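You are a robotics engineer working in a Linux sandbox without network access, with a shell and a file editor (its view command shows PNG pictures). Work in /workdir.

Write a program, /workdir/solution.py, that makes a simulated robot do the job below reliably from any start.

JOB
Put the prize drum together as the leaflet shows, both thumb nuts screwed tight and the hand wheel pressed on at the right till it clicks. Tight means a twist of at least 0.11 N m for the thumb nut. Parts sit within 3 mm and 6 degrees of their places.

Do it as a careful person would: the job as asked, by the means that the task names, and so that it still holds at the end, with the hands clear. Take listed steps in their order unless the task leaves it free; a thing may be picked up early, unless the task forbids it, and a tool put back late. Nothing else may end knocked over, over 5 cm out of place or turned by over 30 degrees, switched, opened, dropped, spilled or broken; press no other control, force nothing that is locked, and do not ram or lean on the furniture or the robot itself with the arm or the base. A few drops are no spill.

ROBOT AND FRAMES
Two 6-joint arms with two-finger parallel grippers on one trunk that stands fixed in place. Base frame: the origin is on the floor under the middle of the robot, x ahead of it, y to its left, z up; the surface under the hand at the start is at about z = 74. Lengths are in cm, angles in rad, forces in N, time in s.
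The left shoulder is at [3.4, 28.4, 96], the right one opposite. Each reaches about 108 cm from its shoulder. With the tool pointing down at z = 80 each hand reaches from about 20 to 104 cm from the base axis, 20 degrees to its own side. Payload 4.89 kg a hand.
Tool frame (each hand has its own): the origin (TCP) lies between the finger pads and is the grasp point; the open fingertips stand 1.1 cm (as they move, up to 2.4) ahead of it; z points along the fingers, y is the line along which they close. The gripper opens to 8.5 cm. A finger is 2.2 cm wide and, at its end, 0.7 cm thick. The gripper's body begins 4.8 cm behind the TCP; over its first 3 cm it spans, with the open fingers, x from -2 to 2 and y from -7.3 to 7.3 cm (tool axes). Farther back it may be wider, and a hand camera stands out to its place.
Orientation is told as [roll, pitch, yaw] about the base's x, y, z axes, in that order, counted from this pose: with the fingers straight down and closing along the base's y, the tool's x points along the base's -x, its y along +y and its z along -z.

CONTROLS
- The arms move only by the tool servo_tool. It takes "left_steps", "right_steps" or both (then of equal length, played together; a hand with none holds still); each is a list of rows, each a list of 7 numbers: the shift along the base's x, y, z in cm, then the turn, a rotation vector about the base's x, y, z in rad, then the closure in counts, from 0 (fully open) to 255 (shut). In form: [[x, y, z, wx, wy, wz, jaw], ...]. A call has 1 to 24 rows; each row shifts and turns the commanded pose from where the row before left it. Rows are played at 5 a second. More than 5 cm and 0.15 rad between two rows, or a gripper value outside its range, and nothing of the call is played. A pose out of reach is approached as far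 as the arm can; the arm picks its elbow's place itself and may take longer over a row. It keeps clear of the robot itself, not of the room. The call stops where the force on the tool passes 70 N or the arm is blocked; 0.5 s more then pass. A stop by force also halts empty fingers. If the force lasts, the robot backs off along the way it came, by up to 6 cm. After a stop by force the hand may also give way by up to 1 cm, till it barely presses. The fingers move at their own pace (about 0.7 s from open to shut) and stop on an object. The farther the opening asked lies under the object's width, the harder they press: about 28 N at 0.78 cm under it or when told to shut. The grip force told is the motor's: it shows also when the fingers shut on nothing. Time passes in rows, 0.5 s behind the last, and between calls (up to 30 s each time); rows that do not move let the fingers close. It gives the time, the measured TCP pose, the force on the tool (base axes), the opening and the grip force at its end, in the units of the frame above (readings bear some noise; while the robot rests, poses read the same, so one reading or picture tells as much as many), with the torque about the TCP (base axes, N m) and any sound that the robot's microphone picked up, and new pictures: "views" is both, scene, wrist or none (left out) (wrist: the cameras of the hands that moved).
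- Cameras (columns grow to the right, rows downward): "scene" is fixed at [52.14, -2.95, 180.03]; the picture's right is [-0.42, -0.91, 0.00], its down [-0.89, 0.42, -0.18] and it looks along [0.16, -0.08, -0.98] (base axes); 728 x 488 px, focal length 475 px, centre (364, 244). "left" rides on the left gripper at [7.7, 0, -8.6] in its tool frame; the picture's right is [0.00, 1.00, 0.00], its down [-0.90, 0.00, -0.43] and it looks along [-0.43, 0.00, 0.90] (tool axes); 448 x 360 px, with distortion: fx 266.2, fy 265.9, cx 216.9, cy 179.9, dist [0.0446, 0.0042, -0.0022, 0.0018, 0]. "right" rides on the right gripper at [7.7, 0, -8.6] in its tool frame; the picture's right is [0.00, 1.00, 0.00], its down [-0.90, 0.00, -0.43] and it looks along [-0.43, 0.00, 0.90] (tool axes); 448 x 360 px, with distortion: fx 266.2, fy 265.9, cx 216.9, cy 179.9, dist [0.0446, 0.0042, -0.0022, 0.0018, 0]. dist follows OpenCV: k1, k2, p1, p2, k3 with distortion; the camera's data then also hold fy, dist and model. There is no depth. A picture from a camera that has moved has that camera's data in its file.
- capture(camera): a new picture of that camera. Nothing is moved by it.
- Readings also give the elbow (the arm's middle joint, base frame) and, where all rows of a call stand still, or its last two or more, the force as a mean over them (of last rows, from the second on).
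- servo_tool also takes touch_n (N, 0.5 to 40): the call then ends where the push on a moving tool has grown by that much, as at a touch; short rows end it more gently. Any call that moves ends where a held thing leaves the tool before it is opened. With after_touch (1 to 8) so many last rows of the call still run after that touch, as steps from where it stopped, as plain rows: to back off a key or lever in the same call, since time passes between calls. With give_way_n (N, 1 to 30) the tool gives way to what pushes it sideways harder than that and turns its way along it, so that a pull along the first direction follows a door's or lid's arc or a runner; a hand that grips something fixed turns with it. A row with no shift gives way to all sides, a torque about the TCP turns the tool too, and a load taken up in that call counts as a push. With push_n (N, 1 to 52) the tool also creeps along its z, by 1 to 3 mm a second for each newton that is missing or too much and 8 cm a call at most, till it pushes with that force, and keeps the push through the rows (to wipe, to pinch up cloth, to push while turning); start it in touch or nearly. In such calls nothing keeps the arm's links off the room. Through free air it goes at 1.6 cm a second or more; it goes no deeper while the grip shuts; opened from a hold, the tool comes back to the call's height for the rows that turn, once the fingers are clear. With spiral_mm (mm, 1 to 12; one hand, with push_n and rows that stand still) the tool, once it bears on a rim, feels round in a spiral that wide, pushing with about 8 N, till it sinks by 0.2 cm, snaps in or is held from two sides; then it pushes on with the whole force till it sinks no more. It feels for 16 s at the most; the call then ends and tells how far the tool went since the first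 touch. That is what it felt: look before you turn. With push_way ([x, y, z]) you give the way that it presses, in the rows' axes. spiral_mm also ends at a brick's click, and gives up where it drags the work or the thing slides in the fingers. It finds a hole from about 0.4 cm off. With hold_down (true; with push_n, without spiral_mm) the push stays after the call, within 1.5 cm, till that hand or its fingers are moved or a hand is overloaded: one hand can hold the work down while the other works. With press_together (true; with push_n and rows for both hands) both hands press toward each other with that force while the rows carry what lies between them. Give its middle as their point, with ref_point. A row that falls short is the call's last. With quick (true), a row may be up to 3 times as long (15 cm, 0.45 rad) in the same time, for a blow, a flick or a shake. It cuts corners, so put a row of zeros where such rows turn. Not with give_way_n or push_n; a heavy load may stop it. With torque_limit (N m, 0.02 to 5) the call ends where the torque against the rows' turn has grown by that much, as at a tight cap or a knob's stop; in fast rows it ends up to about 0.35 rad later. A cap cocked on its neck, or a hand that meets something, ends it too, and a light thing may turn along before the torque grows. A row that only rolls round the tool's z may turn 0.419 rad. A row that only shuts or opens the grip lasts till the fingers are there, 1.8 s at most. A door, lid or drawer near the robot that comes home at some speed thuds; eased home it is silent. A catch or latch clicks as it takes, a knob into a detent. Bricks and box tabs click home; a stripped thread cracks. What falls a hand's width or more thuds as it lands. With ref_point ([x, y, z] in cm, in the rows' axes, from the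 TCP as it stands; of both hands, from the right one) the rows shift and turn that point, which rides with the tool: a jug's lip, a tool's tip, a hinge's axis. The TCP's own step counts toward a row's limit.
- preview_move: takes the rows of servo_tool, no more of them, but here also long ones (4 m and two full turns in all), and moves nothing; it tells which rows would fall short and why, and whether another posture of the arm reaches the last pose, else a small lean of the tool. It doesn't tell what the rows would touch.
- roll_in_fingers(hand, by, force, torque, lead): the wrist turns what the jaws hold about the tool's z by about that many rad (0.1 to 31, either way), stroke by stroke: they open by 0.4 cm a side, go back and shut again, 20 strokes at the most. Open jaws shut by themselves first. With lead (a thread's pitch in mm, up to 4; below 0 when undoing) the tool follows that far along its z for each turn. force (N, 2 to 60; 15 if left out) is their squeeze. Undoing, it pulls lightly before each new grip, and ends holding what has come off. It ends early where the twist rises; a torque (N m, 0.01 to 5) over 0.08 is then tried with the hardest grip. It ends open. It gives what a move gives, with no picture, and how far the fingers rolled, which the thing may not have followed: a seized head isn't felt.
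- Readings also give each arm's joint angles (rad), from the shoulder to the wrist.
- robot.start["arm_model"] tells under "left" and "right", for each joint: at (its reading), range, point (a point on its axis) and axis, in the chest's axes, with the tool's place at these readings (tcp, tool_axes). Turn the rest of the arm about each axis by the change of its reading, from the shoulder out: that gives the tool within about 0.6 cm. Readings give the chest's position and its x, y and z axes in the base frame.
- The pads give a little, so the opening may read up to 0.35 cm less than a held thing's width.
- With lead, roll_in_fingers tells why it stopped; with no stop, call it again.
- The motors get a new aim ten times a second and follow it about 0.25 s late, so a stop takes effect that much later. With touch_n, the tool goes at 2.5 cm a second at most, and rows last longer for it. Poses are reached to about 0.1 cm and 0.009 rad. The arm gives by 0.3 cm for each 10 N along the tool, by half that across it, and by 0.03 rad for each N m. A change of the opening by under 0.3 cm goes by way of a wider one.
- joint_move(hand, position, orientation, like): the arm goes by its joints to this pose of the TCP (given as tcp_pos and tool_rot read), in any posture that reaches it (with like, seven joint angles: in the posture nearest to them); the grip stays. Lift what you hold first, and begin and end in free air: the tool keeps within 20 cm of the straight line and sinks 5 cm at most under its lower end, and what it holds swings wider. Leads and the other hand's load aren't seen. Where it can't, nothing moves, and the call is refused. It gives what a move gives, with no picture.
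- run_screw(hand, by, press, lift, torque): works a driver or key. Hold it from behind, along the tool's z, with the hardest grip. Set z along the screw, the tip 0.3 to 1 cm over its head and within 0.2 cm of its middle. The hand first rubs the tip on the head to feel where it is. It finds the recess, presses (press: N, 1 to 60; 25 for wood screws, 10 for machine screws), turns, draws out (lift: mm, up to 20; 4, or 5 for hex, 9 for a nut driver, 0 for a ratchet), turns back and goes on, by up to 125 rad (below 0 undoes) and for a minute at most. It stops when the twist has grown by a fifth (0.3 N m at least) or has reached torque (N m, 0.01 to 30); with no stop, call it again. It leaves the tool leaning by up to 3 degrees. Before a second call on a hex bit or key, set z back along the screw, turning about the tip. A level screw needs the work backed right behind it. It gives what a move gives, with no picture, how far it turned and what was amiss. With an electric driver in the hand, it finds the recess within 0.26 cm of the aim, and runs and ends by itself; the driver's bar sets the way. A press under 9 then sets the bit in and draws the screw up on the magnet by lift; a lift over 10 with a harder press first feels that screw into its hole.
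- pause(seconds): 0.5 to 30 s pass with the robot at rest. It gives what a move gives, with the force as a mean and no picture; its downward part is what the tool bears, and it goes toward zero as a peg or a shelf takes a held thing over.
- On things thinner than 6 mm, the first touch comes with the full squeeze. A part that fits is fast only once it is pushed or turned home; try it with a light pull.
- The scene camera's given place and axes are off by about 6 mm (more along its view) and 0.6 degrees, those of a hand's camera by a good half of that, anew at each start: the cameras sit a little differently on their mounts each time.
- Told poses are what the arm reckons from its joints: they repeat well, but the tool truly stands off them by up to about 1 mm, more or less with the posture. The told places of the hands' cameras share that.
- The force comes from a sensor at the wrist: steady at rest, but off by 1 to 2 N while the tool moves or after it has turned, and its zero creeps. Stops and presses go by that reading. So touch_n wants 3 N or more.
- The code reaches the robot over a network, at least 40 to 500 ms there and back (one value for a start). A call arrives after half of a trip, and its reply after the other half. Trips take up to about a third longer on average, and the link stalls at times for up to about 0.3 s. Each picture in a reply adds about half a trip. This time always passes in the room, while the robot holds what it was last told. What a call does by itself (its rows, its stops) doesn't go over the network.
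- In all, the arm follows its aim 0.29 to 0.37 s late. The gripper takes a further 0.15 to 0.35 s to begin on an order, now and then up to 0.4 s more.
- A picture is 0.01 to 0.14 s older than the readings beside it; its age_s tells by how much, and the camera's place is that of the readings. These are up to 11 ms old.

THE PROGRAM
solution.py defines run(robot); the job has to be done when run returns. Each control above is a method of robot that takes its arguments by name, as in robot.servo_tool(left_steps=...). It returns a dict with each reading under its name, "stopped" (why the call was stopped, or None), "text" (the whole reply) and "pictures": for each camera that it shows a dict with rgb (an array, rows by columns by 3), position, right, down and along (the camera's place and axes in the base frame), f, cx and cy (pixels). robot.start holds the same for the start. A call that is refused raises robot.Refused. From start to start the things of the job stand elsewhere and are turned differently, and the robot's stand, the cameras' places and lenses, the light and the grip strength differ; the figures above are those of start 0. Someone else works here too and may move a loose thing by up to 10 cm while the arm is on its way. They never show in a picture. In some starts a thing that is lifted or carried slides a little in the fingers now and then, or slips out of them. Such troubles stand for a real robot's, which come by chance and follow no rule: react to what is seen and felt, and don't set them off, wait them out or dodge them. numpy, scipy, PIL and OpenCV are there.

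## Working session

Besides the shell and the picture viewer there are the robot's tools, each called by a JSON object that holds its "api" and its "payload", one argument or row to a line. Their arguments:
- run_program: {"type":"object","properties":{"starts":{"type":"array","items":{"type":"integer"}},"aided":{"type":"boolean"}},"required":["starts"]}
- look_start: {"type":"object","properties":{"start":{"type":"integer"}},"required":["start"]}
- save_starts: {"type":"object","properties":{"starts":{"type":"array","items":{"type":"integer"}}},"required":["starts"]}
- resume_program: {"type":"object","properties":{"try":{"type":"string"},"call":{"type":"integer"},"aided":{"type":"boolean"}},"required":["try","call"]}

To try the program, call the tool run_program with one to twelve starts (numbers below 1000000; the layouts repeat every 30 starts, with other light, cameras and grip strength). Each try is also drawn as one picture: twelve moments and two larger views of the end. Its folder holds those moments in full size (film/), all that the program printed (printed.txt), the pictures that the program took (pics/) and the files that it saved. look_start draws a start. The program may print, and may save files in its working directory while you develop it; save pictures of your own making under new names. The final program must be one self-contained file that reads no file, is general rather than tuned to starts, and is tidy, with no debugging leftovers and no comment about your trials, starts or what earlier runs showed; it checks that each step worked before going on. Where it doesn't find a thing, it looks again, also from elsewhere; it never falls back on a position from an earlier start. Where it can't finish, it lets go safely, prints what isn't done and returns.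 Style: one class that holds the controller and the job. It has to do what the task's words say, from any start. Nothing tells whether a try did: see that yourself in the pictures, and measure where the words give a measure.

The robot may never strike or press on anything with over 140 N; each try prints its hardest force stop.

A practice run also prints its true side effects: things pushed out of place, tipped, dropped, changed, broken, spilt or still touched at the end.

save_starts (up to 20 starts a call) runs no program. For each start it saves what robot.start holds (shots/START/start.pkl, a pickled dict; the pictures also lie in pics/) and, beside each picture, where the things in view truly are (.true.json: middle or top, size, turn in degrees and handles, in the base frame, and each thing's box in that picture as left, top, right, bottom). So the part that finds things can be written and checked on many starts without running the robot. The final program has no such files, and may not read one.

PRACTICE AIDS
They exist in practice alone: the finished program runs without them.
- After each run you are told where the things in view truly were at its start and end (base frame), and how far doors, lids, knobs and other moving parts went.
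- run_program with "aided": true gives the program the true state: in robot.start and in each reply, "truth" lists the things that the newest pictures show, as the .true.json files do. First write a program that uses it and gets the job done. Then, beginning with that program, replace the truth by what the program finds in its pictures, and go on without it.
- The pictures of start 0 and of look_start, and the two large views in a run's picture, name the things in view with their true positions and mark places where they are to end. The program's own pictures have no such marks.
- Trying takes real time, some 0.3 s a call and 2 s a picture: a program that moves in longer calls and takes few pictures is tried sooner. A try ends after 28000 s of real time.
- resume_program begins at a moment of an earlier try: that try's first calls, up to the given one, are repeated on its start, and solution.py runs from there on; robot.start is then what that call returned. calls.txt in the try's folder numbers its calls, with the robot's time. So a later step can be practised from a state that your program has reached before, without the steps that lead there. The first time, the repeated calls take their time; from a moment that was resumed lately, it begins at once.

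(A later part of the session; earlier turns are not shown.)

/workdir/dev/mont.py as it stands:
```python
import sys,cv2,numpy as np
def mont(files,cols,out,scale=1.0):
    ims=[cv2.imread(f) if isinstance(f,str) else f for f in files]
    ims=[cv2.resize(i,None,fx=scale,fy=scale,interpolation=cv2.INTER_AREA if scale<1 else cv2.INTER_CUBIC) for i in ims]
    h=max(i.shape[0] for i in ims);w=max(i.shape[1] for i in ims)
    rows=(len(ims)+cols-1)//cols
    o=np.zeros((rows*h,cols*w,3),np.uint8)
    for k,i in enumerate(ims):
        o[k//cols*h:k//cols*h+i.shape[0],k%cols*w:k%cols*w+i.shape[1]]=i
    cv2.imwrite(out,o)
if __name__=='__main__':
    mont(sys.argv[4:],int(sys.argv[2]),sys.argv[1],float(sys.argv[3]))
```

```bash
cd /workdir; cat src/a_head.py src/b_shapes.py src/c_parts.py
```

```text
"""Puts the prize drum together as its leaflet shows.

Lengths are in cm and angles in rad.  A pose is a 4 x 4 matrix in the robot's base frame.
"""
import itertools
import math

import cv2
import numpy as np
from scipy.spatial.transform import Rotation

X, Y, Z = np.eye(3)
DEG = math.pi / 180
TABLE = 74.0
FELT = TABLE + 0.8
HANDS = ("left", "right")


# ---------------------------------------------------------------------------- geometry

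def unit(v):
    return v / np.maximum(np.linalg.norm(v, axis=-1, keepdims=True), 1e-12)


def turn(vector):
    return Rotation.from_rotvec(vector).as_matrix()


def turn_between(a, b):
    """The rotation vector that takes the axes a to the axes b."""
    return Rotation.from_matrix(b @ a.T).as_rotvec()


def angle(a, b):
    return math.acos(np.clip(unit(a) @ unit(b), -1, 1))


def pose(position=(0, 0, 0), axes=np.eye(3)):
    result = np.eye(4)
    result[:3, :3], result[:3, 3] = axes, position
    return result


def flat(x, y, z, yaw):
    return pose((x, y, z), turn(Z * yaw))


def yaw_of(frame):
    return math.atan2(frame[1, 0], frame[0, 0])


def inverse(frame):
    return pose(-frame[:3, :3].T @ frame[:3, 3], frame[:3, :3].T)


def apply(frame, points):
    return np.asarray(points, float) @ frame[:3, :3].T + frame[:3, 3]


def shifted(frame, shift):
    return pose(frame[:3, 3] + shift, frame[:3, :3])


def turned(frame, vector, pivot):
    spin = turn(vector)
    return pose(pivot + spin @ (frame[:3, 3] - pivot), spin @ frame[:3, :3])


def along(direction, hint):
    """Axes whose z is the direction and whose x lies as near to the hint as it can."""
    z = unit(direction)
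    y = unit(np.cross(z, hint))
    return np.stack([np.cross(y, z), y, z], 1)


# ---------------------------------------------------------------------------- shapes

def circle(radius, z, sides=32, x=0.0, y=0.0):
    a = (np.arange(sides) + 0.5) * 2 * math.pi / sides
    return np.stack([x + radius * np.cos(a), y + radius * np.sin(a), np.full(sides, z)], 1)


def oblong(wide, deep, z, x=0.0, y=0.0):
    return np.array([[x + i * wide / 2, y + j * deep / 2, z] for i, j in ((1, 1), (-1, 1), (-1, -1), (1, -1))])


def closed(ring):
    return np.vstack([ring, ring[:1]])


def solid(foot, top, colour=None, frame=np.eye(4), drawn=True):
    """The convex body between two rings: its faces, and its edges with the two faces at each."""
    foot, top = apply(frame, foot), apply(frame, top)
    n, middle = len(foot), (foot + top).mean(0) / 2
    i, j = np.arange(n), np.roll(np.arange(n), -1)
    caps = [np.cross(ring[1] - ring[0], ring[2] - ring[0]) for ring in (foot, top)]
    normals = unit(np.vstack([np.cross(foot[j] - foot, top - foot), caps]))
    anchors = np.vstack([foot, foot[0], top[0]])
    normals *= np.sign(((anchors - middle) * normals).sum(1))[:, None]
    faces = np.stack([np.r_[i, i, i], np.r_[np.full(n, n), np.full(n, n + 1), np.roll(i, 1)]], 1)
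    return dict(normals=normals, offsets=(normals * anchors).sum(1), faces=faces, colour=colour, drawn=drawn,
                starts=np.vstack([foot, top, foot]), ends=np.vstack([foot[j], top[j], top]),
                sharp=(normals[faces[:, 0]] * normals[faces[:, 1]]).sum(1) < 0.8,
                corners=np.vstack([foot, top]), middle=middle)


def block(wide, deep, z0, z1, x=0.0, y=0.0, **more):
    return solid(oblong(wide, deep, z0, x, y), oblong(wide, deep, z1, x, y), **more)


def lathe(profile, sides=32, **more):
    """The bodies that a list of (radius, height) sweeps round the z axis."""
    return [solid(circle(r0, z0, sides), circle(r1, z1, sides), **more)
            for (r0, z0), (r1, z1) in zip(profile, profile[1:]) if z1 > z0]


def shape(solids=(), rims=(), lining=None):
    """A thing's model: convex bodies, and the rims of its hollows with the colour inside them."""
    return dict(solids=list(solids), rims=list(rims), lining=lining)


def with_part(model, part, frame):
    """A model with the bodies of another added at this pose."""
    bodies = [solid(*np.split(body["corners"], 2), body["colour"], frame, body["drawn"]) for body in part["solids"]]
    return dict(model, solids=model["solids"] + bodies)

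# ---------------------------------------------------------------------------- the kit

BASE_TOP = 2.8
SOCKETS = (np.array([6.8, 3.0, 0.8]), np.array([-6.8, 3.0, 0.8]))
RECESS = np.array([0.0, -5.2, 2.2])
AXLE = np.array([0.0, 3.0, 11.3])
RACK_HOLES = (4.5 * X, -4.5 * X)
STUD_TOP = 12.28
NUT_WIDTH = 2.7
LONG_END, SHORT_END, SLEEVE_END = 10.38, 8.13, 5.87


def half_stud(side):
    a = np.linspace(0.59, math.pi - 0.59, 6)
    ring = np.stack([0.79 * np.cos(a), side * 0.79 * np.sin(a), np.zeros(6)], 1)
    return solid(ring + 11.24 * Z, ring + STUD_TOP * Z, "yellow")


SHAFT = (lathe([(0.63, -SLEEVE_END), (0.63, -2.5)], 16, colour="yellow")
         + lathe([(0.63, 2.5), (0.63, SLEEVE_END)], 16, colour="yellow")
         + lathe([(0.39, -SHORT_END), (0.39, -SLEEVE_END)], 16)
         + lathe([(0.39, SLEEVE_END), (0.39, LONG_END)], 16))
MODELS = dict(
    leaflet=shape([solid(oblong(42, 0.3, 0, 0, -9.5), oblong(42, 0.3, 26.5, 0, 5.5), "white"),
                   solid(oblong(42, 19, 0), oblong(42, 2, 26, 0, 6.3), drawn=False)]),
    tray=shape([block(25, 26, 0, 0.8, drawn=False)]
               + [block(0.5, 26, 0, 1.4, side * 12.25, 0, drawn=False) for side in (1, -1)]
               + [block(25, 0.5, 0, 1.4, 0, side * 12.75, drawn=False) for side in (1, -1)],
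               [closed(oblong(24, 25, 1.4))], "green"),
    rack=shape([block(15, 5, 0, 1.6, colour="timber")]),
    base=shape([block(19.9, 16.9, 0, BASE_TOP, colour="timber")],
               [closed(oblong(1.66, 2.26, BASE_TOP, *socket[:2])) for socket in SOCKETS]
               + [closed(circle(2.35, BASE_TOP, 24, *RECESS[:2]))]),
    dish=shape(lathe([(2.13, 0), (2.71, 2.25)], colour="white")),
    post=shape([block(1.6, 2.2, 0, 10.1, colour="timber"), half_stud(1), half_stud(-1)]
               + [block(1.6, 0.66, 10.1, 11.24, 0, side * 0.77, colour="timber") for side in (1, -1)]),
    drum=shape(lathe([(5.0, -2.5), (5.19, -2.3), (5.19, 2.3), (5.0, 2.5)], 8, colour="red") + SHAFT),
    nut=shape(lathe([(1.325, 0), (1.325, 1.72)], colour="yellow"), [closed(circle(0.8, 0, 16))]),
    wheel=shape(lathe([(0.96, 0), (0.96, 1.4), (1.8, 1.4), (2.09, 1.65), (2.09, 2.6), (1.8, 2.92)], colour="blue")))

# Once mounted, the drum spins freely: its body is then only something in the way, with no known outline.
MOUNTED = dict(MODELS, drum=shape(lathe([(5.2, -2.5), (5.2, 2.5)], 16, drawn=False) + SHAFT))

# For each kind of thing: how many there are; the colour, radius and height of the patch that it shows from above;
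# how far from that patch to search for it; the middle of its body; and the ways it can rest, the usual one first
# (a tilt in degrees about its x and y, and the yaws that look different).
KINDS = dict(
    leaflet=dict(count=1, colour="white", radius=12, height=8, search=22, middle=0,
                 rests=[(0, 0, range(-138, -41, 8))]),
    tray=dict(count=2, colour="green", radius=11, height=1, search=6, middle=0, rests=[(0, 0, range(-135, -44, 6))]),
    base=dict(count=1, colour="timber", radius=8, height=2.9, search=5, middle=0, rests=[(0, 0, range(0, 360, 6))]),
    rack=dict(count=1, colour="timber", radius=3.5, height=1.6, search=6, middle=0, rests=[(0, 0, range(0, 180, 6))]),
    post=dict(count=2, colour="timber", radius=1.5, height=1.5, search=4, middle=6.0,
              rests=[(0, 0, range(0, 180, 10)), (90, 0, range(0, 360, 8)), (0, 90, range(0, 360, 8))]),
    drum=dict(count=1, colour="red", radius=3.5, height=7, search=3, middle=0,
              rests=[(90, 0, range(0, 360, 6)), (49, 0, range(0, 360, 10)), (122, 0, range(0, 360, 10))]),
    dish=dict(count=1, colour="white", radius=2.5, height=2, search=2, middle=1.1,
              rests=[(0, 0, [0]), (76, 0, range(0, 360, 20)), (180, 0, [0])]),
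    wheel=dict(count=1, colour="blue", radius=2, height=2.2, search=2, middle=2.1,
               rests=[(0, 0, [0]), (57, 0, range(0, 360, 20)), (180, 0, [0])]),
    nut=dict(count=2, colour="yellow", radius=1.3, height=1.5, search=2, middle=0.9,
             rests=[(0, 0, [0]), (90, 0, range(0, 360, 20)), (180, 0, [0])]))
PARTS = ("post", "drum", "dish", "wheel", "nut")

# The leaflet's steps: a name, the kind of part, its pose on the base, the way out of that place, and how deep it goes.
NUT_RUN = 0.45
STEPS = [("the dish in the recess", "dish", pose(RECESS), Z, 0.6),
         ("the right post in its socket", "post", pose(SOCKETS[0]), Z, 2.0),
         ("the left post in its socket", "post", pose(SOCKETS[1]), Z, 2.0),
         ("the drum in the posts' slots", "drum", pose(AXLE, along(X, Y)), Z, 2.17),
         ("the right thumb nut screwed tight", "nut", pose(SOCKETS[0] + (11.25 + NUT_RUN) * Z), Z, 0.58),
         ("the left thumb nut screwed tight", "nut", pose(SOCKETS[1] + (11.25 + NUT_RUN) * Z), Z, 0.58),
         ("the hand wheel pressed on", "wheel", pose(AXLE + 9.0 * X, along(X, Y)), X, 1.4)]


def resting(kind, rest, x, y, floor, yaw):
    """The pose of a thing that rests on a floor with the middle of its body over x, y."""
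    axes = turn(Z * yaw) @ turn(np.array([rest[0], rest[1], 0]) * DEG)
    lowest = min((body["corners"] @ axes[2]).min() for body in MODELS[kind]["solids"])
    return pose((x - axes[0, 2] * KINDS[kind]["middle"], y - axes[1, 2] * KINDS[kind]["middle"], floor - lowest), axes)


def middle_of(thing):
    return apply(thing["frame"], KINDS[thing["kind"]]["middle"] * Z)


def floor_under(points, things):
    """The height of the table, a tray's felt or the base's top under these points."""
    height = np.full(np.shape(points)[:-1], TABLE)
    for thing in things:
        if thing["kind"] in ("tray", "base"):
            corner = thing["model"]["solids"][0]["corners"].max(0)
            inside = (np.abs(apply(inverse(thing["frame"]), points)[..., :2]) < corner[:2]).all(-1)
            height = np.where(inside, TABLE + corner[2], height)
    return height


def fingertip(width):
    """How far ahead of the TCP the fingers end at this opening."""
    return math.sqrt(5.715 ** 2 - (width / 2 - 0.6) ** 2) - 3.28


def pads(width):
    """The outline, in the tool frame, that the finger pads show against what lies beyond them."""
    path = np.array([[1.1, 0.6, 0], [1.1, 0, 0], [-1.1, 0, 0], [-1.1, 0, -3.73], [-1.1, 0.4, -3.73]])
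    path += [0.03, 0.495 * width + 0.015, fingertip(width) - 0.085]
    return shape([], [path, path * [1, -1, 1]])


def fingers(width):
    """Bodies, in the tool frame, that cover all that the hand's camera sees of the gripper."""
    tip, bodies = fingertip(width), []
    for side in (1, -1):
        bodies.append(solid(oblong(2.5, 2.3, tip - 3.9, 0, side * (width / 2 + 1.05)),
                            oblong(2.5, 1.0, tip + 0.1, 0, side * (width / 2 + 0.4))))
        bodies.append(solid(oblong(4.2, 6.0, -8.0, 0, side * 3.4),
                            oblong(4.2, 3.0, tip - 3.6, 0, side * (width / 2 + 1.3))))
    return bodies
```

```bash
cd /workdir; cat src/d_vision.py src/e_find.py
```

```text
# ---------------------------------------------------------------------------- pictures

def project(view, points):
    """Pixels of points in the base frame, and their depths."""
    local = apply(inverse(view["camera"]), points)
    depth = np.maximum(local[..., 2], 1e-3)
    x, y = local[..., 0] / depth, local[..., 1] / depth
    k1, k2, p1, p2, k3 = view["dist"]
    r2 = np.minimum(x * x + y * y, 4.0)
    gain = 1 + r2 * (k1 + r2 * (k2 + r2 * k3))
    bent = np.stack([x * gain + 2 * p1 * x * y + p2 * (r2 + 2 * x * x),
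                     y * gain + p1 * (r2 + 2 * y * y) + 2 * p2 * x * y], -1)
    return bent * view["focal"] + view["centre"], local[..., 2]


def framed(view, pixels, margin):
    height, width = view["rgb"].shape[:2]
    return ((pixels >= margin) & (pixels <= np.array([width, height]) - 1 - margin)).all(-1)


def sample(image, pixels):
    pixels = pixels.astype(np.float32)
    return cv2.remap(image, pixels[..., 0], pixels[..., 1], cv2.INTER_LINEAR, borderMode=cv2.BORDER_REPLICATE)


def hidden(eye, points, frame, solids):
    """Which points the bodies at this pose hide from the eye."""
    back = inverse(frame)
    eye, points = apply(back, eye), apply(back, points)
    result = np.zeros(len(points), bool)
    for body in solids:
        start = body["normals"] @ eye - body["offsets"] + 0.012
        slope = (points - eye) @ body["normals"].T
        cross = -start / np.where(np.abs(slope) < 1e-9, 1e-9, slope)
        enters = np.where(slope < 0, cross, 0).max(1)
        leaves = np.where(slope >= 0, cross, 1).min(1)
        result |= enters < np.minimum(leaves, 1)
    return result


def outline(view, model, frame, screens=(), step=3.0):
    """Points on the edges of a thing that this view shows, with their pixels and outward normals."""
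    eye = view["camera"][:3, 3]
    local = apply(inverse(frame), eye)
    starts, ends, inner, colours = [], [], [], []
    for body in model["solids"]:
        facing = (body["normals"] @ local > body["offsets"])[body["faces"]]
        rim = facing[:, 0] != facing[:, 1]
        keep = (rim | (facing.all(1) & body["sharp"])) & body["drawn"]
        starts.append(body["starts"][keep])
        ends.append(body["ends"][keep])
        inner.append(np.tile(body["middle"], (keep.sum(), 1)))
        colours += [body["colour"] if outer else None for outer in rim[keep]]
    for path in model["rims"]:
        starts.append(path[:-1])
        ends.append(path[1:])
        inner.append(np.tile(path.mean(0), (len(path) - 1, 1)))
        colours += [model["lining"]] * (len(path) - 1)
    starts, ends, inner = (apply(frame, np.vstack(v)) for v in (starts, ends, inner))
    length = np.linalg.norm(project(view, starts)[0] - project(view, ends)[0], axis=1)
    count = np.clip(np.round(length / step), 1, 60).astype(int)
    edge = np.repeat(np.arange(len(count)), count)
    share = (np.arange(len(edge)) - np.repeat(np.cumsum(count) - count, count) + 0.5) / count[edge]
    way = (ends - starts)[edge]
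    points = starts[edge] + way * share[:, None]
    pixels, depth = project(view, points)
    tangent = unit(project(view, points + 0.01 * unit(way))[0] - pixels)
    normals = tangent[:, ::-1] * [1, -1]
    normals *= np.sign(((pixels - project(view, inner[edge])[0]) * normals).sum(1, keepdims=True) + 1e-9)
    keep = framed(view, pixels, 3) & (depth > 2)
    for place, solids in [(frame, model["solids"]), *view["screens"], *screens]:
        keep[keep] = ~hidden(eye, points[keep], place, solids)
    points, pixels, normals = points[keep], pixels[keep], normals[keep]
    pull = np.stack([((project(view, points + 0.01 * axis)[0] - pixels) * normals).sum(1) / 0.01
                     for axis in (X, Y, Z)], 1)
    return dict(points=points, pixels=pixels, normals=normals, pull=pull, edge=edge[keep], share=share[keep],
                weights=np.minimum(length / count / step, 1)[edge][keep],
                colours=np.array(colours, object)[edge][keep])


def edge_profiles(view, line, reach):
    """How much of an edge the picture shows at each half pixel along the normals of an outline."""
    offsets = np.arange(-round(2 * reach) - 4, round(2 * reach) + 5) / 2
    across = line["pixels"][:, None] + line["normals"][:, None] * offsets[None, :, None]
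    side = (line["normals"][:, ::-1] * [1, -1])[:, None]
    rgb = sum(sample(view["rgb"], across + side * s) for s in (-1, 0, 1)) / 3
    slope = rgb[:, 2:] - rgb[:, :-2]
    grey = slope.mean(2, keepdims=True)
    size = np.sqrt(grey[..., 0] ** 2 + 4 * ((slope - grey) ** 2).sum(2))
    light = cv2.blur(rgb.mean(2), (13, 1))[:, 1:-1] + 15
    return size[:, 3:-3], (size / light)[:, 3:-3], across[:, 4:-4]


def nearest_edges(view, line, reach):
    """For each point of an outline, how far outward the picture's edge lies, and how clear it is."""
    size, contrast, _ = edge_profiles(view, line, reach + 1)
    offsets = (np.arange(size.shape[1]) - size.shape[1] // 2) / 2
    peak = np.zeros(size.shape, bool)
    peak[:, 2:-2] = (size[:, 2:-2] >= size[:, 1:-3]) & (size[:, 2:-2] > size[:, 3:-1])
    merit = peak * contrast / (contrast + 0.12) * np.exp(-0.5 * (offsets / (0.6 * reach)) ** 2)
    row, best = np.arange(len(size)), np.clip(merit.argmax(1), 2, size.shape[1] - 3)
    before, at, after = (size[row, best + k] for k in (-2, 0, 2))
    fine = np.clip((before - after) / np.minimum(2 * (before - 2 * at + after), -1e-6), -0.5, 0.5)
    clear = np.clip((contrast[row, best] - 0.025) / 0.08, 0, 1) * (merit[row, best] > 0)
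    return offsets[best] + fine, clear


def rows_of(line, axes, pivot):
    """Pixels that an outline moves outward for shifts along, and turns about, these axes."""
    return np.hstack([line["pull"] @ axes, np.cross(line["points"] - pivot, line["pull"]) @ axes])


def moved(frame, step, axes, pivot):
    return shifted(turned(frame, axes @ step[3:], pivot), axes @ step[:3])


def fit(views, things, reaches=(3, 2, 1.5), mount=None):
    """Moves things till their outlines lie on the edges in the views.

    A thing may shift along and turn about its "axes" by about its "spread".  With the spread of a
    camera's mount, the views' camera is moved too and its correction is returned.
    """
    spread = np.concatenate([thing["spread"] for thing in things] + [np.zeros(6) if mount is None else mount])
    total, correction = np.zeros(len(spread)), np.eye(4)
    for reach in reaches:
        rows, misses, weights, owners = [], [], [], []
        for view, (k, thing) in itertools.product(views, enumerate(things)):
            others = [(other["frame"], other["model"]["solids"]) for other in things if other is not thing]
            line = outline(view, thing["model"], thing["frame"], others)
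            if len(line["pixels"]) == 0:
                continue
            miss, clear = nearest_edges(view, line, reach)
            row = np.zeros((len(miss), len(spread)))
            row[:, 6 * k:6 * k + 6] = rows_of(line, thing["axes"], apply(thing["frame"], thing["pivot"]))
            row[:, -6:] = -rows_of(line, view["camera"][:3, :3], view["camera"][:3, 3])
            rows.append(row * spread)
            misses.append(miss)
            weights.append(np.stack([line["weights"], clear], 1))
            owners.append(np.full(len(miss), k))
        if not rows:
            break
        rows, misses, owners = np.vstack(rows), np.concatenate(misses), np.concatenate(owners)
        length, clear = np.vstack(weights).T
        step = np.zeros(len(spread))
        for scale in np.geomspace(reach, 0.3 * reach, 5):
            weight = length * clear / (1 + ((misses - rows @ step) / scale) ** 2) ** 2
            step = np.linalg.solve(rows.T @ (rows * weight[:, None]) + np.eye(len(step)),
                                   rows.T @ (weight * misses) - total)
        total += step
        near = clear * (np.abs(misses - rows @ step) < 0.9)
        step *= spread
        for k, thing in enumerate(things):
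            pivot = apply(thing["frame"], thing["pivot"])
            thing["frame"] = moved(thing["frame"], step[6 * k:6 * k + 6], thing["axes"], pivot)
            thing["length"] = length[owners == k].sum()
            thing["support"] = (length * near)[owners == k].sum() / max(thing["length"], 1)
        change = pose(step[-6:-3], turn(step[-3:]))
        correction = correction @ change
        for view in views:
            view["camera"] = view["camera"] @ change
    return correction


def calibrate(view, width):
    """A hand camera's true place on its tool, from where it shows the finger pads, and how well they fit."""
    view = dict(view, screens=[])
    target = thing_of(pads(width), view["tool"], np.zeros(6))
    line = outline(view, target["model"], target["frame"])
    contrast = edge_profiles(view, line, 30)[1]
    contrast = cv2.blur(contrast / (contrast + 0.15), (5, 1))
    shifts = np.array(list(itertools.product(*[np.arange(-0.9, 0.91, 0.06)] * 2, np.arange(-1.35, 1.36, 0.15))))
    places = np.clip(np.round(60 - 2 * shifts @ (line["pull"] @ view["camera"][:3, :3]).T).astype(int), 0, 120)
    scores = contrast[np.arange(len(contrast)), places].mean(1) - 0.02 * (shifts ** 2).sum(1)
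    view["camera"] = view["camera"] @ pose(shifts[scores.argmax()])
    fit([view], [target], (3, 2, 1.5, 1.5), np.array([1, 1, 1, 0.002, 0.002, 0.004]))
    return inverse(view["tool"]) @ view["camera"], target["support"]


def likeliest_mount(estimates):
    """Of several (mount, support), the mount that lies nearest to the well-supported others."""
    places = np.array([mount[:3, 3] for mount, _ in estimates])
    weights = np.array([support for _, support in estimates]) ** 4
    spread = np.linalg.norm(places[:, None] - places, axis=2).clip(0, 0.2) @ weights
    return estimates[spread.argmin()][0]


def thing_of(model, frame, spread, axes=np.eye(3), pivot=(0, 0, 0)):
    return dict(model=model, frame=frame, spread=np.array(spread, float), axes=axes, pivot=pivot,
                support=0.0, length=0.0)


def ramp(value, low, high):
    return np.clip((value - low) / (high - low), 0, 1)


def chroma(rgb):
    logs = np.log(cv2.GaussianBlur(rgb, (0, 0), 0.8) + 6)
    return logs[..., 0] - logs[..., 1], logs[..., 1] - logs[..., 2]


def wood_cast(rgb):
    """The colour in which a camera shows the table's wood."""
    u, v = chroma(rgb)
    wood = (u > 0.03) & (u < 0.45) & (v > 0.15) & (v < 0.75) & (rgb.mean(2) > 50)
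    return (np.median(u[wood]), np.median(v[wood])) if wood.sum() > 2000 else (0.15, 0.29)


def tints(rgb, cast):
    """How much each pixel looks like each of the kit's colours, from 0 to 1."""
    u, v = (channel - zero for channel, zero in zip(chroma(rgb), cast))
    light = rgb.mean(2) / np.percentile(rgb[::4, ::4].mean(2), 75)
    red, blue = ramp(u, 0.28, 0.45), ramp(-v, 0.48, 0.62)
    yellow = ramp(v - 1.2 * np.maximum(u - 0.05, 0), 0.18, 0.35)
    green = ramp(0.8 * v - u, 0.08, 0.2) * ramp(-u, 0.12, 0.25)
    plain = (1 - red) * (1 - yellow) * (1 - green) * (1 - blue)
    maps = dict(red=red, blue=blue * ramp(-u, 0.1, 0.25), yellow=yellow, green=green,
                white=plain * ramp(-v, 0.08, 0.15) * ramp(light, 0.4, 0.7), timber=plain * ramp(u, 0.02, 0.09),
                ground=np.maximum(green, plain * ramp(v, -0.18, -0.1) * ramp(light, 0.15, 0.3)))
    return {name: image.astype(np.float32) for name, image in maps.items()}


def edge_field(rgb):
    """The picture's edges as vectors of up to unit length, at twice the angle of their normals."""
    smooth = cv2.GaussianBlur(rgb, (0, 0), 0.7)
    grey = smooth.mean(2, keepdims=True)
    image = np.dstack([grey, 2 * (smooth - grey)])
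    dx, dy = cv2.Sobel(image, -1, 1, 0) / 8, cv2.Sobel(image, -1, 0, 1) / 8
    floor = (0.04 * (cv2.blur(grey, (7, 7)) + 15)) ** 2
    field = np.dstack([(dx * dx - dy * dy).sum(2), (2 * dx * dy).sum(2)])
    return field / ((dx * dx + dy * dy).sum(2) + floor)[..., None]


def evidence(maps, line, pixels, gap):
    """How much each point of an outline, at these pixels, has an edge, and its colour only on its inner side."""
    nx, ny = line["normals"].T
    score = (sample(maps["edges"], pixels) * np.stack([nx * nx - ny * ny, 2 * nx * ny], 1)).sum(-1)
    for colour in set(line["colours"]) - {None}:
        own = line["colours"] == colour
        step = gap * line["normals"][own]
        score[:, own] += sample(maps[colour], pixels[:, own] - step) - sample(maps[colour], pixels[:, own] + step)
    return score * framed(maps, pixels, 1)


def search(view, model, frames, shifts, grain):
    """Tries a thing at the frames, each moved by each shift; gives (score, pose) for each frame, the best first."""
    blur = max(0.6 * grain * view["focal"][0] / np.linalg.norm(frames[0][:3, 3] - view["camera"][:3, 3]), 0.7)
    colours = {body["colour"] for body in model["solids"]} | {model["lining"]}
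    maps = {name: cv2.GaussianBlur(view[name], (0, 0), blur) for name in colours - {None} | {"edges"}}
    maps.update(rgb=view["rgb"], edges=maps["edges"] * max(0.8 * blur, 1))
    found = []
    for frame in frames:
        line = outline(view, model, frame, step=max(3, 1.5 * blur))
        if len(line["points"]) > 3:
            pixels = project(view, line["points"] + shifts[:, None])[0]
            scores = evidence(maps, line, pixels, 1 + blur) @ line["weights"] / (line["weights"].sum() + 4)
            found.append((scores.max(), shifted(frame, shifts[scores.argmax()])))
    return sorted(found, key=lambda entry: -entry[0])


def varied(found):
    """The poses that a search found, without those that are turned much like a better one."""
    frames = []
    for _, frame in found:
        if all(np.linalg.norm(frame[:3, :3] - other[:3, :3]) > 0.55 for other in frames):
            frames.append(frame)
    return frames


def grid(radius, grain, first=X, second=Y):
    steps = np.arange(-round(radius / grain), round(radius / grain) + 1) * grain
    return np.array([a * first + b * second for a in steps for b in steps if math.hypot(a, b) < radius + grain / 2])


def patches(view, kind, things):
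    """Places among the things, the likeliest first, where the view shows a patch of a kind's colour and size."""
    size = KINDS[kind]
    points = np.stack(np.meshgrid(np.arange(30, 125, 0.5), np.arange(-80, 65, 0.5), 0, indexing="ij"), -1)[:, :, 0]
    points[..., 2] = floor_under(points, things) + size["height"]
    pixels, depth = project(view, points)
    seen = framed(view, pixels, 1) & (depth > 3)
    for place, solids in view["screens"]:
        seen[seen] = ~hidden(view["camera"][:3, 3], points[seen], place, solids)
    colour, ground = (sample(view[name], pixels) * seen for name in (size["colour"], "ground"))

    def mean(image, radius):
        return cv2.blur(image, (2 * round(1.77 * radius) + 1,) * 2)

    wide = 1.3 * size["radius"] + 2
    score = (mean(colour, size["radius"]) - mean(colour, wide)) * ramp(mean(ground, wide), 0.1, 0.3)
    places = []
    while len(places) < 6 and score.max() > 0.1:
        places.append(points[np.unravel_index(score.argmax(), score.shape)])
        score[np.linalg.norm(points - places[-1], axis=2) < 1.8 * size["radius"]] = 0
    return places


def judge(view, thing):
    """Rates a fitted thing: its "match" is the mean evidence on its outline, its "merit" also grows with its length."""
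    line = outline(view, thing["model"], thing["frame"])
    scores = evidence(view, line, line["pixels"][None], 2)[0] if len(line["points"]) else np.zeros(0)
    length, brass = line["weights"].sum(), (line["pixels"] - line["normals"])[line["colours"] == "yellow"]
    thing["match"] = scores @ line["weights"] / (length + 4)
    thing["merit"] = (thing["match"] + thing["support"] - 0.8) * math.sqrt(length)
    thing["shows_brass"] = len(brass) > 0 and sample(view["yellow"], brass[None]).mean() > 0.08
    return thing


def convincing(thing, foreseen):
    """Whether a fitted thing is really there.  A post has nearly the table's colour: its outline and stud must tell."""
    if thing["kind"] != "post":
        return thing["match"] > 0.8 and thing["support"] > 0.45
    if foreseen and thing["frame"][2, 2] > 0.9:
        return thing["match"] > 0.33 and thing["support"] > 0.55
    return thing["match"] > 0.55 and thing["support"] > (0.72 if thing["shows_brass"] else 0.85)


def apart(place, things):
    return all(np.linalg.norm((place - middle_of(thing))[:2]) > 1.5 * KINDS[thing["kind"]]["radius"] for thing in things)


def recognise(view, kind, model, floors, place, radius, rests):
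    """The thing of this kind that best fits the view, of those that could rest within the radius of the place."""
    grain = max(KINDS[kind]["radius"] / 10, radius / 8, 0.25)
    middle, things = KINDS[kind]["middle"] * Z, []
    for rest, floor in itertools.product(rests, set(floor_under(place + grid(radius, radius / 2), floors))):
        frames = [resting(kind, rest, place[0], place[1], floor, yaw * DEG) for yaw in rest[2]]
        for frame in varied(search(view, model, frames, grid(radius, grain), grain))[:6]:
            spins = [turned(frame, Z * yaw * DEG, apply(frame, middle)) for yaw in (0, -2.5, 2.5)[:len(frames)]]
            for _, frame in search(view, model, spins, grid(grain, grain / 3), grain / 3)[:1]:
                thing = dict(thing_of(model, frame, (1, 1, 0.1, 0.01, 0.01, 0.1), pivot=middle),
                             kind=kind, rest=rest, seen_in=view["number"], close="tool" in view)
                fit([view], [thing])
                if (floor_under(middle_of(thing), floors) == floor
                        and share_shown(view, thing) > (0.1 if kind == "leaflet" else 0.55)):
                    things.append(judge(view, thing))
    return max(things, key=lambda thing: thing["merit"] + 0.3 * (thing["rest"] is rests[0]), default=None)


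def refind(view, thing, frames, shifts, grain):
    """The thing fitted to the view from where it was, or shifted, or from a trial pose if that fits much better."""
    model, frame = thing["model"], thing["frame"]
    starts = ([(1.0, frame)] + [(0.9, start) for _, start in search(view, model, [frame], shifts, grain)]
              + [(0.78, start) for _, start in search(view, model, frames, shifts, grain)[:3]])
    fits = [dict(thing, frame=start, weight=weight) for weight, start in starts]
    for trial in fits:
        fit([view], [trial])
        step = np.array([apply(trial["frame"] - frame, thing["pivot"]),
                         turn_between(frame[:3, :3], trial["frame"][:3, :3])]) @ thing["axes"]
        judge(view, trial)["merit"] -= 0.1 * np.abs(step.ravel() / thing["spread"]).sum()
    return max(fits, key=lambda trial: trial["merit"] * trial["weight"])


def share_shown(view, thing):
    """How much of a thing lies in a view and is hidden by nothing else."""
    points = apply(thing["frame"], np.vstack([(3 * body["corners"] + body["middle"]) / 4
                                              for body in thing["model"]["solids"]]))
    pixels, depth = project(view, points)
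    seen = framed(view, pixels, 3) & (depth > 3)
    for place, solids in view["screens"]:
        seen[seen] = ~hidden(view["camera"][:3, 3], points[seen], place, solids)
    return seen.mean()
```

```bash
cd /workdir; cat dev/debug.py dev/ed.py dev/t8.py dev/t6.py /tmp/r.py dev/lg.sh
```

```text
# ======================= development hooks (never in the final file)
import pickle, time, traceback
np.set_printoptions(suppress=True, precision=2, linewidth=200)
LOG = open("log.txt", "w"); VIEWS = []; NC = [0]; SETBACKS = [0]; MAXCALLS = 700; MAXSET = 4
def say(*a): print(*a, file=LOG, flush=True)
def vec(v, n=2): return "(" + " ".join("%.*f" % (n, x) for x in v) + ")"
def fr(f): return vec(f[:3, 3]) + "z" + vec(f[:3, 2]) + "y%.0f" % (yaw_of(f) / DEG)
def wrap(name, before=None, after=None):
    old = getattr(DrumAssembly, name)
    def new(self, *a, **k):
        if before: before(self, *a, **k)
        try: r = old(self, *a, **k)
        except (RuntimeError, LookupError) as e:
            if not getattr(e, "told", 0): say("!!", name, "c%d" % NC[0], e); e.told = 1
            SETBACKS[0] += name == "attempt"
            raise
        if after: after(self, r, *a, **k)
        return r
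    setattr(DrumAssembly, name, new)
class Tap:
    def __init__(s, r): s.r = r; s.start = r.start; s.Refused = r.Refused
    def __getattr__(s, n):
        def f(**k):
            if NC[0] > MAXCALLS or SETBACKS[0] > MAXSET: raise KeyboardInterrupt
            r = getattr(s.r, n)(**k); NC[0] += 1
            if n == "capture": return r
            ex = [l[:150].replace("the force on the tool changed by as much as was asked", "touch").split("; the commanded")[0] for l in r["text"].split("\n") if not l.startswith(("t:", "left_", "right_", "chest", "left joints", "right joints", "taken", "picture", "left:", "right:"))]
            h = "left" if "left_steps" in k or k.get("hand") == "left" else "right"
            if ex or "touch_n" in k or "push_n" in k:
                say("    c%d" % NC[0], h[0], k.get("touch_n", ""), vec(r[h + "_tcp_pos"]), "F" + vec(r[h + "_contact_force"], 1), "w", r[h + "_gripper_width"], "; ".join(ex))
            return r
        return f
def after_view(s, v, camera, reply):
    v["n"] = len(VIEWS) + 1
    VIEWS.append(dict({k: v[k] for k in ("camera", "focal", "centre", "dist", "screens", "tool", "n", "number") if k in v}, rgb=v["rgb"].astype(np.uint8), name=camera, cast=s.casts[camera],
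                      things=[dict(t) for t in s.things], load=s.load and dict(s.load), truth=reply.get("truth"), expected=dict(s.expected), models=dict(s.models)))
    say("view", v["n"], camera, "c%d" % NC[0], "t%.0f" % s.readings["t"], fr(v["tool"]) if "tool" in v else "", "mount" + vec(s.mounts[camera][-1][0][:3, 3]) + "%.2f" % s.mounts[camera][-1][1] if camera in HANDS and s.width(camera) > 8.4 and len(s.mounts[camera]) < 12 else "")
wrap("view_of", after=after_view)
def after_survey(s, r, v, kinds):
    say("   things", "; ".join("%s%s r%d y%.0f m%.2f s%.2f" % (t["kind"], vec(middle_of(t), 1), t["rest"][0] + t["rest"][1], yaw_of(t["frame"]) / DEG, t["match"], t["support"]) for t in s.things if t.get("seen_in") == v["number"]),
        "| missing", [k for k in KINDS if len(s.known(k)) < s.expected[k]])
    VIEWS[-1].setdefault("fits", []).extend((t["model"], t["frame"]) for t in s.things if t.get("seen_in") == v["number"])
wrap("survey", after=after_survey)
wrap("plan", after=lambda s, p, *a: say("  plan", p["thing"]["kind"], "%.1f" % p["cost"], p["hand"], p["width"], fr(p["tool"]), ("spot " + fr(p["spot"]["frame"])) if p["spot"] else ""))
wrap("mount", before=lambda s, kind, *a: say("=== mount", kind, "c%d" % NC[0], "t%.0f" % s.readings["t"], "cpu %.0f" % time.process_time()))
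wrap("push_home", after=lambda s, r, tool, out, depth: say("  push", s.load["kind"], r, fr(tool), "err", vec((s.tool(s.load["hand"]) - tool)[:3, 3])))
wrap("is_caught", after=lambda s, r, *a: say("  caught", r))
wrap("sits", after=lambda s, r, *a: say("  sits", a[1], r))
for n in ("call", "move", "travel", "pick_up", "insert", "line_up", "attempt", "reach_for", "measure_load", "measure_base", "tighten", "placing_pose", "approach", "comb"): wrap(n)
_refind = refind
def refind(view, thing, *a):
    r = _refind(view, thing, *a)
    d = step_between(thing["frame"], r["frame"]); d[:3] = apply(r["frame"] - thing["frame"], thing["pivot"])
    import sys
    say("   refind", sys._getframe(1).f_code.co_name[-4:], fr(r["frame"]), "moved", vec(d[:3] @ thing["axes"]), vec(d[3:] @ thing["axes"] / DEG, 1), "m%.2f s%.2f L%.0f" % (r["match"], r["support"], r["length"]))
    VIEWS[-1].setdefault("fits", []).append((r["model"], r["frame"], view["screens"])); VIEWS[-1].setdefault("refinds", []).append((sys._getframe(1).f_code.co_name, thing, a, view["screens"], r))
    return r
_convincing = convincing
def convincing(r, foreseen):
    ok = _convincing(r, foreseen)
    if not ok and (foreseen or r["match"] > 0.7): say("     rejected", "foreseen" if foreseen else "", r["kind"], vec(middle_of(r), 1), "r%d m%.2f s%.2f" % (sum(r.get("rest", (0, 0))[:2]), r["match"], r["support"]))
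    return ok
_run = run
def run(robot):
    try: _run(Tap(robot))
    except KeyboardInterrupt: print("CUT OFF by the dev hook")
    except Exception as e: say(traceback.format_exc()); print("CRASH", repr(e)[:200])
    finally:
        say("end cpu %.0f" % time.process_time()); pickle.dump(VIEWS, open("views.pkl", "wb"))
def sub(f,a,b):
    f='/workdir/'+f; s=open(f).read(); assert s.count(a)==1,(f,a,s.count(a)); open(f,'w').write(s.replace(a,b))
def redef(f,name,new):
    """replace a whole def (top level or method) by new text"""
    import re
    f='/workdir/'+f; s=open(f).read()
    m=re.search(r'^( *)def %s\('%name,s,re.M); assert m,name
    ind=len(m.group(1)); L=s[m.start():].split('\n'); k=1
    while k<len(L) and (not L[k].strip() or len(L[k])-len(L[k].lstrip())>ind): k+=1
    while not L[k-1].strip(): k-=1
    end=m.start()+len('\n'.join(L[:k]))
    open(f,'w').write(s[:m.start()]+new.strip('\n')+s[end:])
# plans for dropped parts
exec(open('/workdir/dev/t6.py').read().split("if __name__")[0])
rng=np.random.default_rng(0); N=int(sys.argv[1]); kinds=sys.argv[2].split(',')
for si,(name,kind,place,way,depth) in enumerate(STEPS):
  if kind not in kinds or si in (2,5): continue
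  for ri,rest in enumerate(KINDS[kind]['rests']):
    if ri==0 and kind=='post': continue
    res=[]; t0=time.time()
    for s in rng.permutation(30)[:N]:
        J=world(s); base=J.known('base')[0]
        for _,k,p,*_ in STEPS[:si]:
            base['model']=with_part(base['model'],MOUNTED[k],p); J.things.remove(J.known(k)[0])
        old=J.known(kind)[0]; J.things=[t for t in J.things if t is not old]
        for _ in range(200):
            c=middle_of(old)+(base['frame'][:3,3]-middle_of(old))*rng.uniform()+rng.normal(0,4,3)
            f=resting(kind,rest,c[0],c[1],float(floor_under(c,J.things)),rng.uniform(0,6.28))
            pts=apply(f,np.vstack([np.linspace(b['corners'],b['middle'],4).reshape(-1,3) for b in MODELS[kind]['solids']]))+0.1*Z
            if distances(pts,J.scenery()).min()>0.01 and np.ptp(floor_under(pts,J.things))==0: break
        th=dict(old,frame=f); J.things.append(th); hops=0
        while True:
            p=J.plan(th,base['frame']@place)
            if p['cost']>=BARRED: res.append('X%d'%s+('t' if grasp_costs(kind,th['frame'],J.scenery(th))[0].min()>=BARRED else 's%d'%len({tuple(middle_of(x)[:2].round()) for x in J.free_spots(kind,J.scenery(th))}))+('b' if f[2,3]>76.7 and floor_under(c,J.things)>76 else '')); break
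            if p['spot'] is None or hops>3: res.append('%d'%hops); break
            J.things=[t for t in J.things if t is not th]; th=p['spot']; J.things.append(th); hops+=1
    print(kind,rest[:2],' '.join(res),'%.0fs'%((time.time()-t0)/N),flush=True)
import sys; sys.path.insert(0,'/workdir/dev')
import glob,pickle,time
exec(''.join(open(f).read() for f in sorted(glob.glob('/workdir/src/[a-g]_*.py'))))
from lay import layout
np.set_printoptions(suppress=True,linewidth=200,precision=2)
class R: pass
def fr(f): return "(%.0f %.0f %.0f z%s)" % (*f[:3, 3], np.round(f[:3, 2], 2))
def world(s):
    r=R(); r.start=pickle.load(open(f'/workdir/shots/{s}/start.pkl','rb')); J=DrumAssembly(r); T=layout(s)
    def add(kind,frame,rest=0): J.things.append(dict(kind=kind,frame=frame,model=MODELS[kind],match=1,support=1,close=True,seen_in=0,rest=KINDS[kind]['rests'][rest]))
    tp=lambda t,z:flat(t['centre'][0],t['centre'][1],z,t['yaw']*DEG)
    b=T['drum base'][0]; add('base',tp(b,74))
    for n in('drum post tray','drum wheel tray'): add('tray',tp(T[n][0],74) if n in T else flat(T['prize drum'][0]['centre'][0]-4,T['prize drum'][0]['centre'][1],74,-90*DEG))
    add('rack',tp(T['drum post tray'][0],74)@flat(5.5,2,0.8,90*DEG))
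    L=T.get('prize drum leaflet'); add('leaflet',tp(L[0],74) if L else flat(b['centre'][0]+30,b['centre'][1],74,-90*DEG))
    for t in T['drum post']: add('post',tp(t,74.8))
    t=T['prize drum'][0]; a=(t['yaw']-244)*DEG; d=np.array([np.cos(a),np.sin(a),0]); add('drum',pose(np.array(t['centre'])-1.15*d,along(d,Z)))
    for k,n in(('nut','thumb nut'),('dish','catch dish'),('wheel','hand wheel')):
        for t in T[n]:
            c=np.array(t['centre']); r=int(t['tilt']>30); add(k,resting(k,KINDS[k]['rests'][r],c[0],c[1],float(floor_under(c,J.things)),(t['yaw']*DEG if r else 0)),r)
    return J
if __name__=='__main__':
  for s in map(int,sys.argv[1:]) if sys.argv[1:] else range(30):
    J=world(s); t0=time.time(); out=f'{s}: '
    for h in HANDS:
        q=posture(h,J.tool(h)[None]); assert np.abs(arm_at(h,q)[0][0]-J.tool(h)).max()<1e-6
    for name,kind,place,way,depth in STEPS:
        base=J.known('base')[0]
        for i in range(4):
            p=min((J.plan(t,base['frame']@place) for t in J.known(kind)),key=lambda p:p['cost'])
            out+=f"{kind[0]}:{p['hand'][0]}{p['cost']:.1f}/{angle(p['tool'][:3,2],-Z)/DEG:.0f} "
            J.things=[t for t in J.things if t is not p['thing']]
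            if p['spot'] is None or p['cost']>=BARRED: break
            out+=f"via z{p['spot']['frame'][2,2]:.1f}{p['spot']['frame'][:2,3].round()} "; J.things.append(p['spot'])
        if kind=='nut': c,h,t=J.turning(base['frame']@place); out+=f"T{h[0]}{c:.1f} "
        base['model']=with_part(base['model'],MODELS[kind],place)
    print(out,round(time.time()-t0,1),flush=True)
import sys; sys.path.insert(0,'/workdir/dev')
from vw import *
V=views('022_start110'); a,b=V[31],V[32]
start=shifted(a['tool']@pose(7*Z),4*Z); goal=b['tool']
sc=[(t['frame'],t['model']['solids']) for t in b['things']]
sp=hand_spheres(4.12)
P=np.array(route('left',start,goal,sp,sc)); q=posture('left',P)
g,w=gaps('left',q,sp,sc); T,A=arm_at('left',q)
for k in range(0,len(P),2): print(k,P[k][:3,3],P[k][:3,2],'hand %.1f'%g[k,:-6].min(),g[k,-6:],'end',A[k,3],q[k])
print([(t['kind'],t['frame'][:3,3]) for t in b['things']])
#!/bin/bash
# lg.sh run pattern-for-things [from] [to]
f=$(ls -d /workdir/runs/$1*)/log.txt
sed -n "${3:-1},${4:-\$}p" $f | python3 -c "
import sys,re
for l in sys.stdin:
    l=l.rstrip()
    if l.startswith('   things'):
        a,b=l[10:].split('|'); l='   things '+'; '.join(x.strip() for x in a.split(';') if re.search('$2',x))+' |'+b.replace(\"'\",'')
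    if l.startswith('view'): l=re.sub(r'z\(.*?\)|mount.*','',l)
    print(l[:200])
"
```

```bash
cd /workdir; cat dev/vw.py | head -40; python /tmp/r.py
```

```text
import sys,glob,pickle
sys.path.insert(0,'/workdir/dev')
from mont import mont
exec(''.join(open(f).read() for f in sorted(glob.glob('/workdir/src/[a-g]_*.py'))))
np.set_printoptions(suppress=True,linewidth=200,precision=2)
def views(run):
    d=sorted(glob.glob(f'/workdir/runs/{run}*'))[0] if not run.startswith('/') else run
    return {v['n']:v for v in pickle.load(open(d+'/views.pkl','rb'))}
def full(v):
    v=dict(v,rgb=v['rgb'].astype(np.float32)); v.update(tints(v['rgb'],v['cast']),edges=edge_field(v['rgb'])); return v
def draw(view,items,scale=2,crop=None,gain=1.2):
    im=cv2.resize(np.clip(view['rgb'][:,:,::-1].astype(np.float32)*gain,0,255).astype(np.uint8),None,fx=scale,fy=scale,interpolation=cv2.INTER_CUBIC)
    P=[np.zeros((0,2))]
    for model,frame,*scr in items:
        l=outline(dict(view,screens=scr[0]) if scr else view,model,frame); P.append(l['pixels'])
        for p in l['pixels']: cv2.circle(im,tuple(int(x) for x in ((p+0.5)*scale-0.5)*16),12,(255,255,0),-1,cv2.LINE_AA,4)
    P=np.vstack(P)
    if crop and len(P):
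        a=np.maximum(P.min(0)-crop,0)*scale; b=(P.max(0)+crop)*scale
        im=im[int(a[1]):int(b[1]),int(a[0]):int(b[0])]
    cv2.putText(im,str(view['n']),(5,20),0,0.7,(0,255,255),2)
    return im
if __name__=='__main__':
    V=views(sys.argv[1]); ns=[int(a) for a in sys.argv[2].split(',')]; sc=float(sys.argv[3]) if sys.argv[3:] else 1.5
    mont([draw(V[n],V[n].get('fits',[]),sc) for n in ns],2 if len(ns)<=4 else 3,'/workdir/v/m.png',1)
    for n in ns:
        if V[n]['load'] and V[n]['truth']:
            k=V[n]['load']['kind']; tl=V[n]['tool']
            t=min((t for t in V[n]['truth'] if k in t['name'] and 'tray' not in t['name']),key=lambda t:np.linalg.norm(t['centre']-tl[:3,3]))
            print(n,'in hand',apply(inverse(tl),t['centre']),'tilt',t['tilt'],'foot',t['foot_top_z'])
0 [ 56.31 -34.29  81.32] [ 0.84 -0.21 -0.5 ] hand 4.2 [ 4.1   6.1   6.1   6.1  12.51 18.93] end [ 43.85 -16.8   85.6 ] [  1.    69.93 -10.4   -0.9    2.21  -2.71]
2 [ 59.08 -33.47  83.34] [ 0.8  -0.2  -0.57] hand 4.6 [ 0.57 10.18 10.18 10.18 16.14 22.1 ] end [ 46.78 -15.39  89.68] [ 0.95 70.41 -6.32 -0.83  2.14 -2.71]
4 [ 64.07 -31.09  81.44] [ 0.69 -0.18 -0.7 ] hand 4.0 [ 2.32 12.34 12.34 12.34 17.88 23.41] end [ 52.49 -12.14  91.84] [ 0.86 71.36 -4.16 -0.7   1.99 -2.73]
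6 [ 68.25 -27.89  79.83] [ 0.56 -0.17 -0.81] hand 2.1 [19.92 14.51 14.51  1.64 19.59 24.66] end [57.93 -8.32 94.01] [ 0.77 72.32 -1.99 -0.57  1.84 -2.75]
8 [ 71.61 -24.1   78.74] [ 0.41 -0.17 -0.9 ] hand 2.1 [20.95 16.68  3.34  1.25 21.26 25.85] end [63.06 -3.96 96.18] [ 0.68 73.27  0.18 -0.44  1.7  -2.76]
10 [ 74.25 -19.96  78.36] [ 0.24 -0.18 -0.95] hand -0.3 [21.9  18.84  2.86  4.37 22.9  26.95] end [67.83  0.93 98.34] [ 0.59 74.22  2.34 -0.31  1.55 -2.78]
12 [ 76.34 -15.66  78.8 ] [ 0.08 -0.23 -0.97] hand -0.8 [22.79 21.01 21.01 21.01 24.49 27.97] end [ 72.16   6.31 100.51] [ 0.49 75.18  4.51 -0.18  1.41 -2.79]
14 [ 78.1  -11.33  80.14] [-0.08 -0.3  -0.95] hand -0.8 [14.92 23.17 23.17 23.17 26.03 28.89] end [ 76.03  12.14 102.67] [ 0.4  76.13  6.67 -0.05  1.26 -2.81]
16 [79.8  -7.02 82.37] [-0.2  -0.4  -0.89] hand 0.5 [11.75 25.34 25.34 25.34 27.5  29.67] end [ 79.38  18.39 104.84] [ 0.31 77.08  8.84  0.08  1.11 -2.82]
18 [81.69 -2.66 85.39] [-0.29 -0.51 -0.81] hand 0.9 [ 9.3  27.51 27.51 27.51 28.88 30.26] end [ 82.16  25.   107.01] [ 0.22 78.04 11.01  0.21  0.97 -2.84]
[('leaflet', array([96.11, -9.65, 74.  ])), ('tray', array([ 66.67, -43.4 ,  73.91])), ('tray', array([64.32, 18.2 , 74.01])), ('base', array([70.52, -9.4 , 74.  ])), ('rack', array([65.51, 12.78, 74.82]))]
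```

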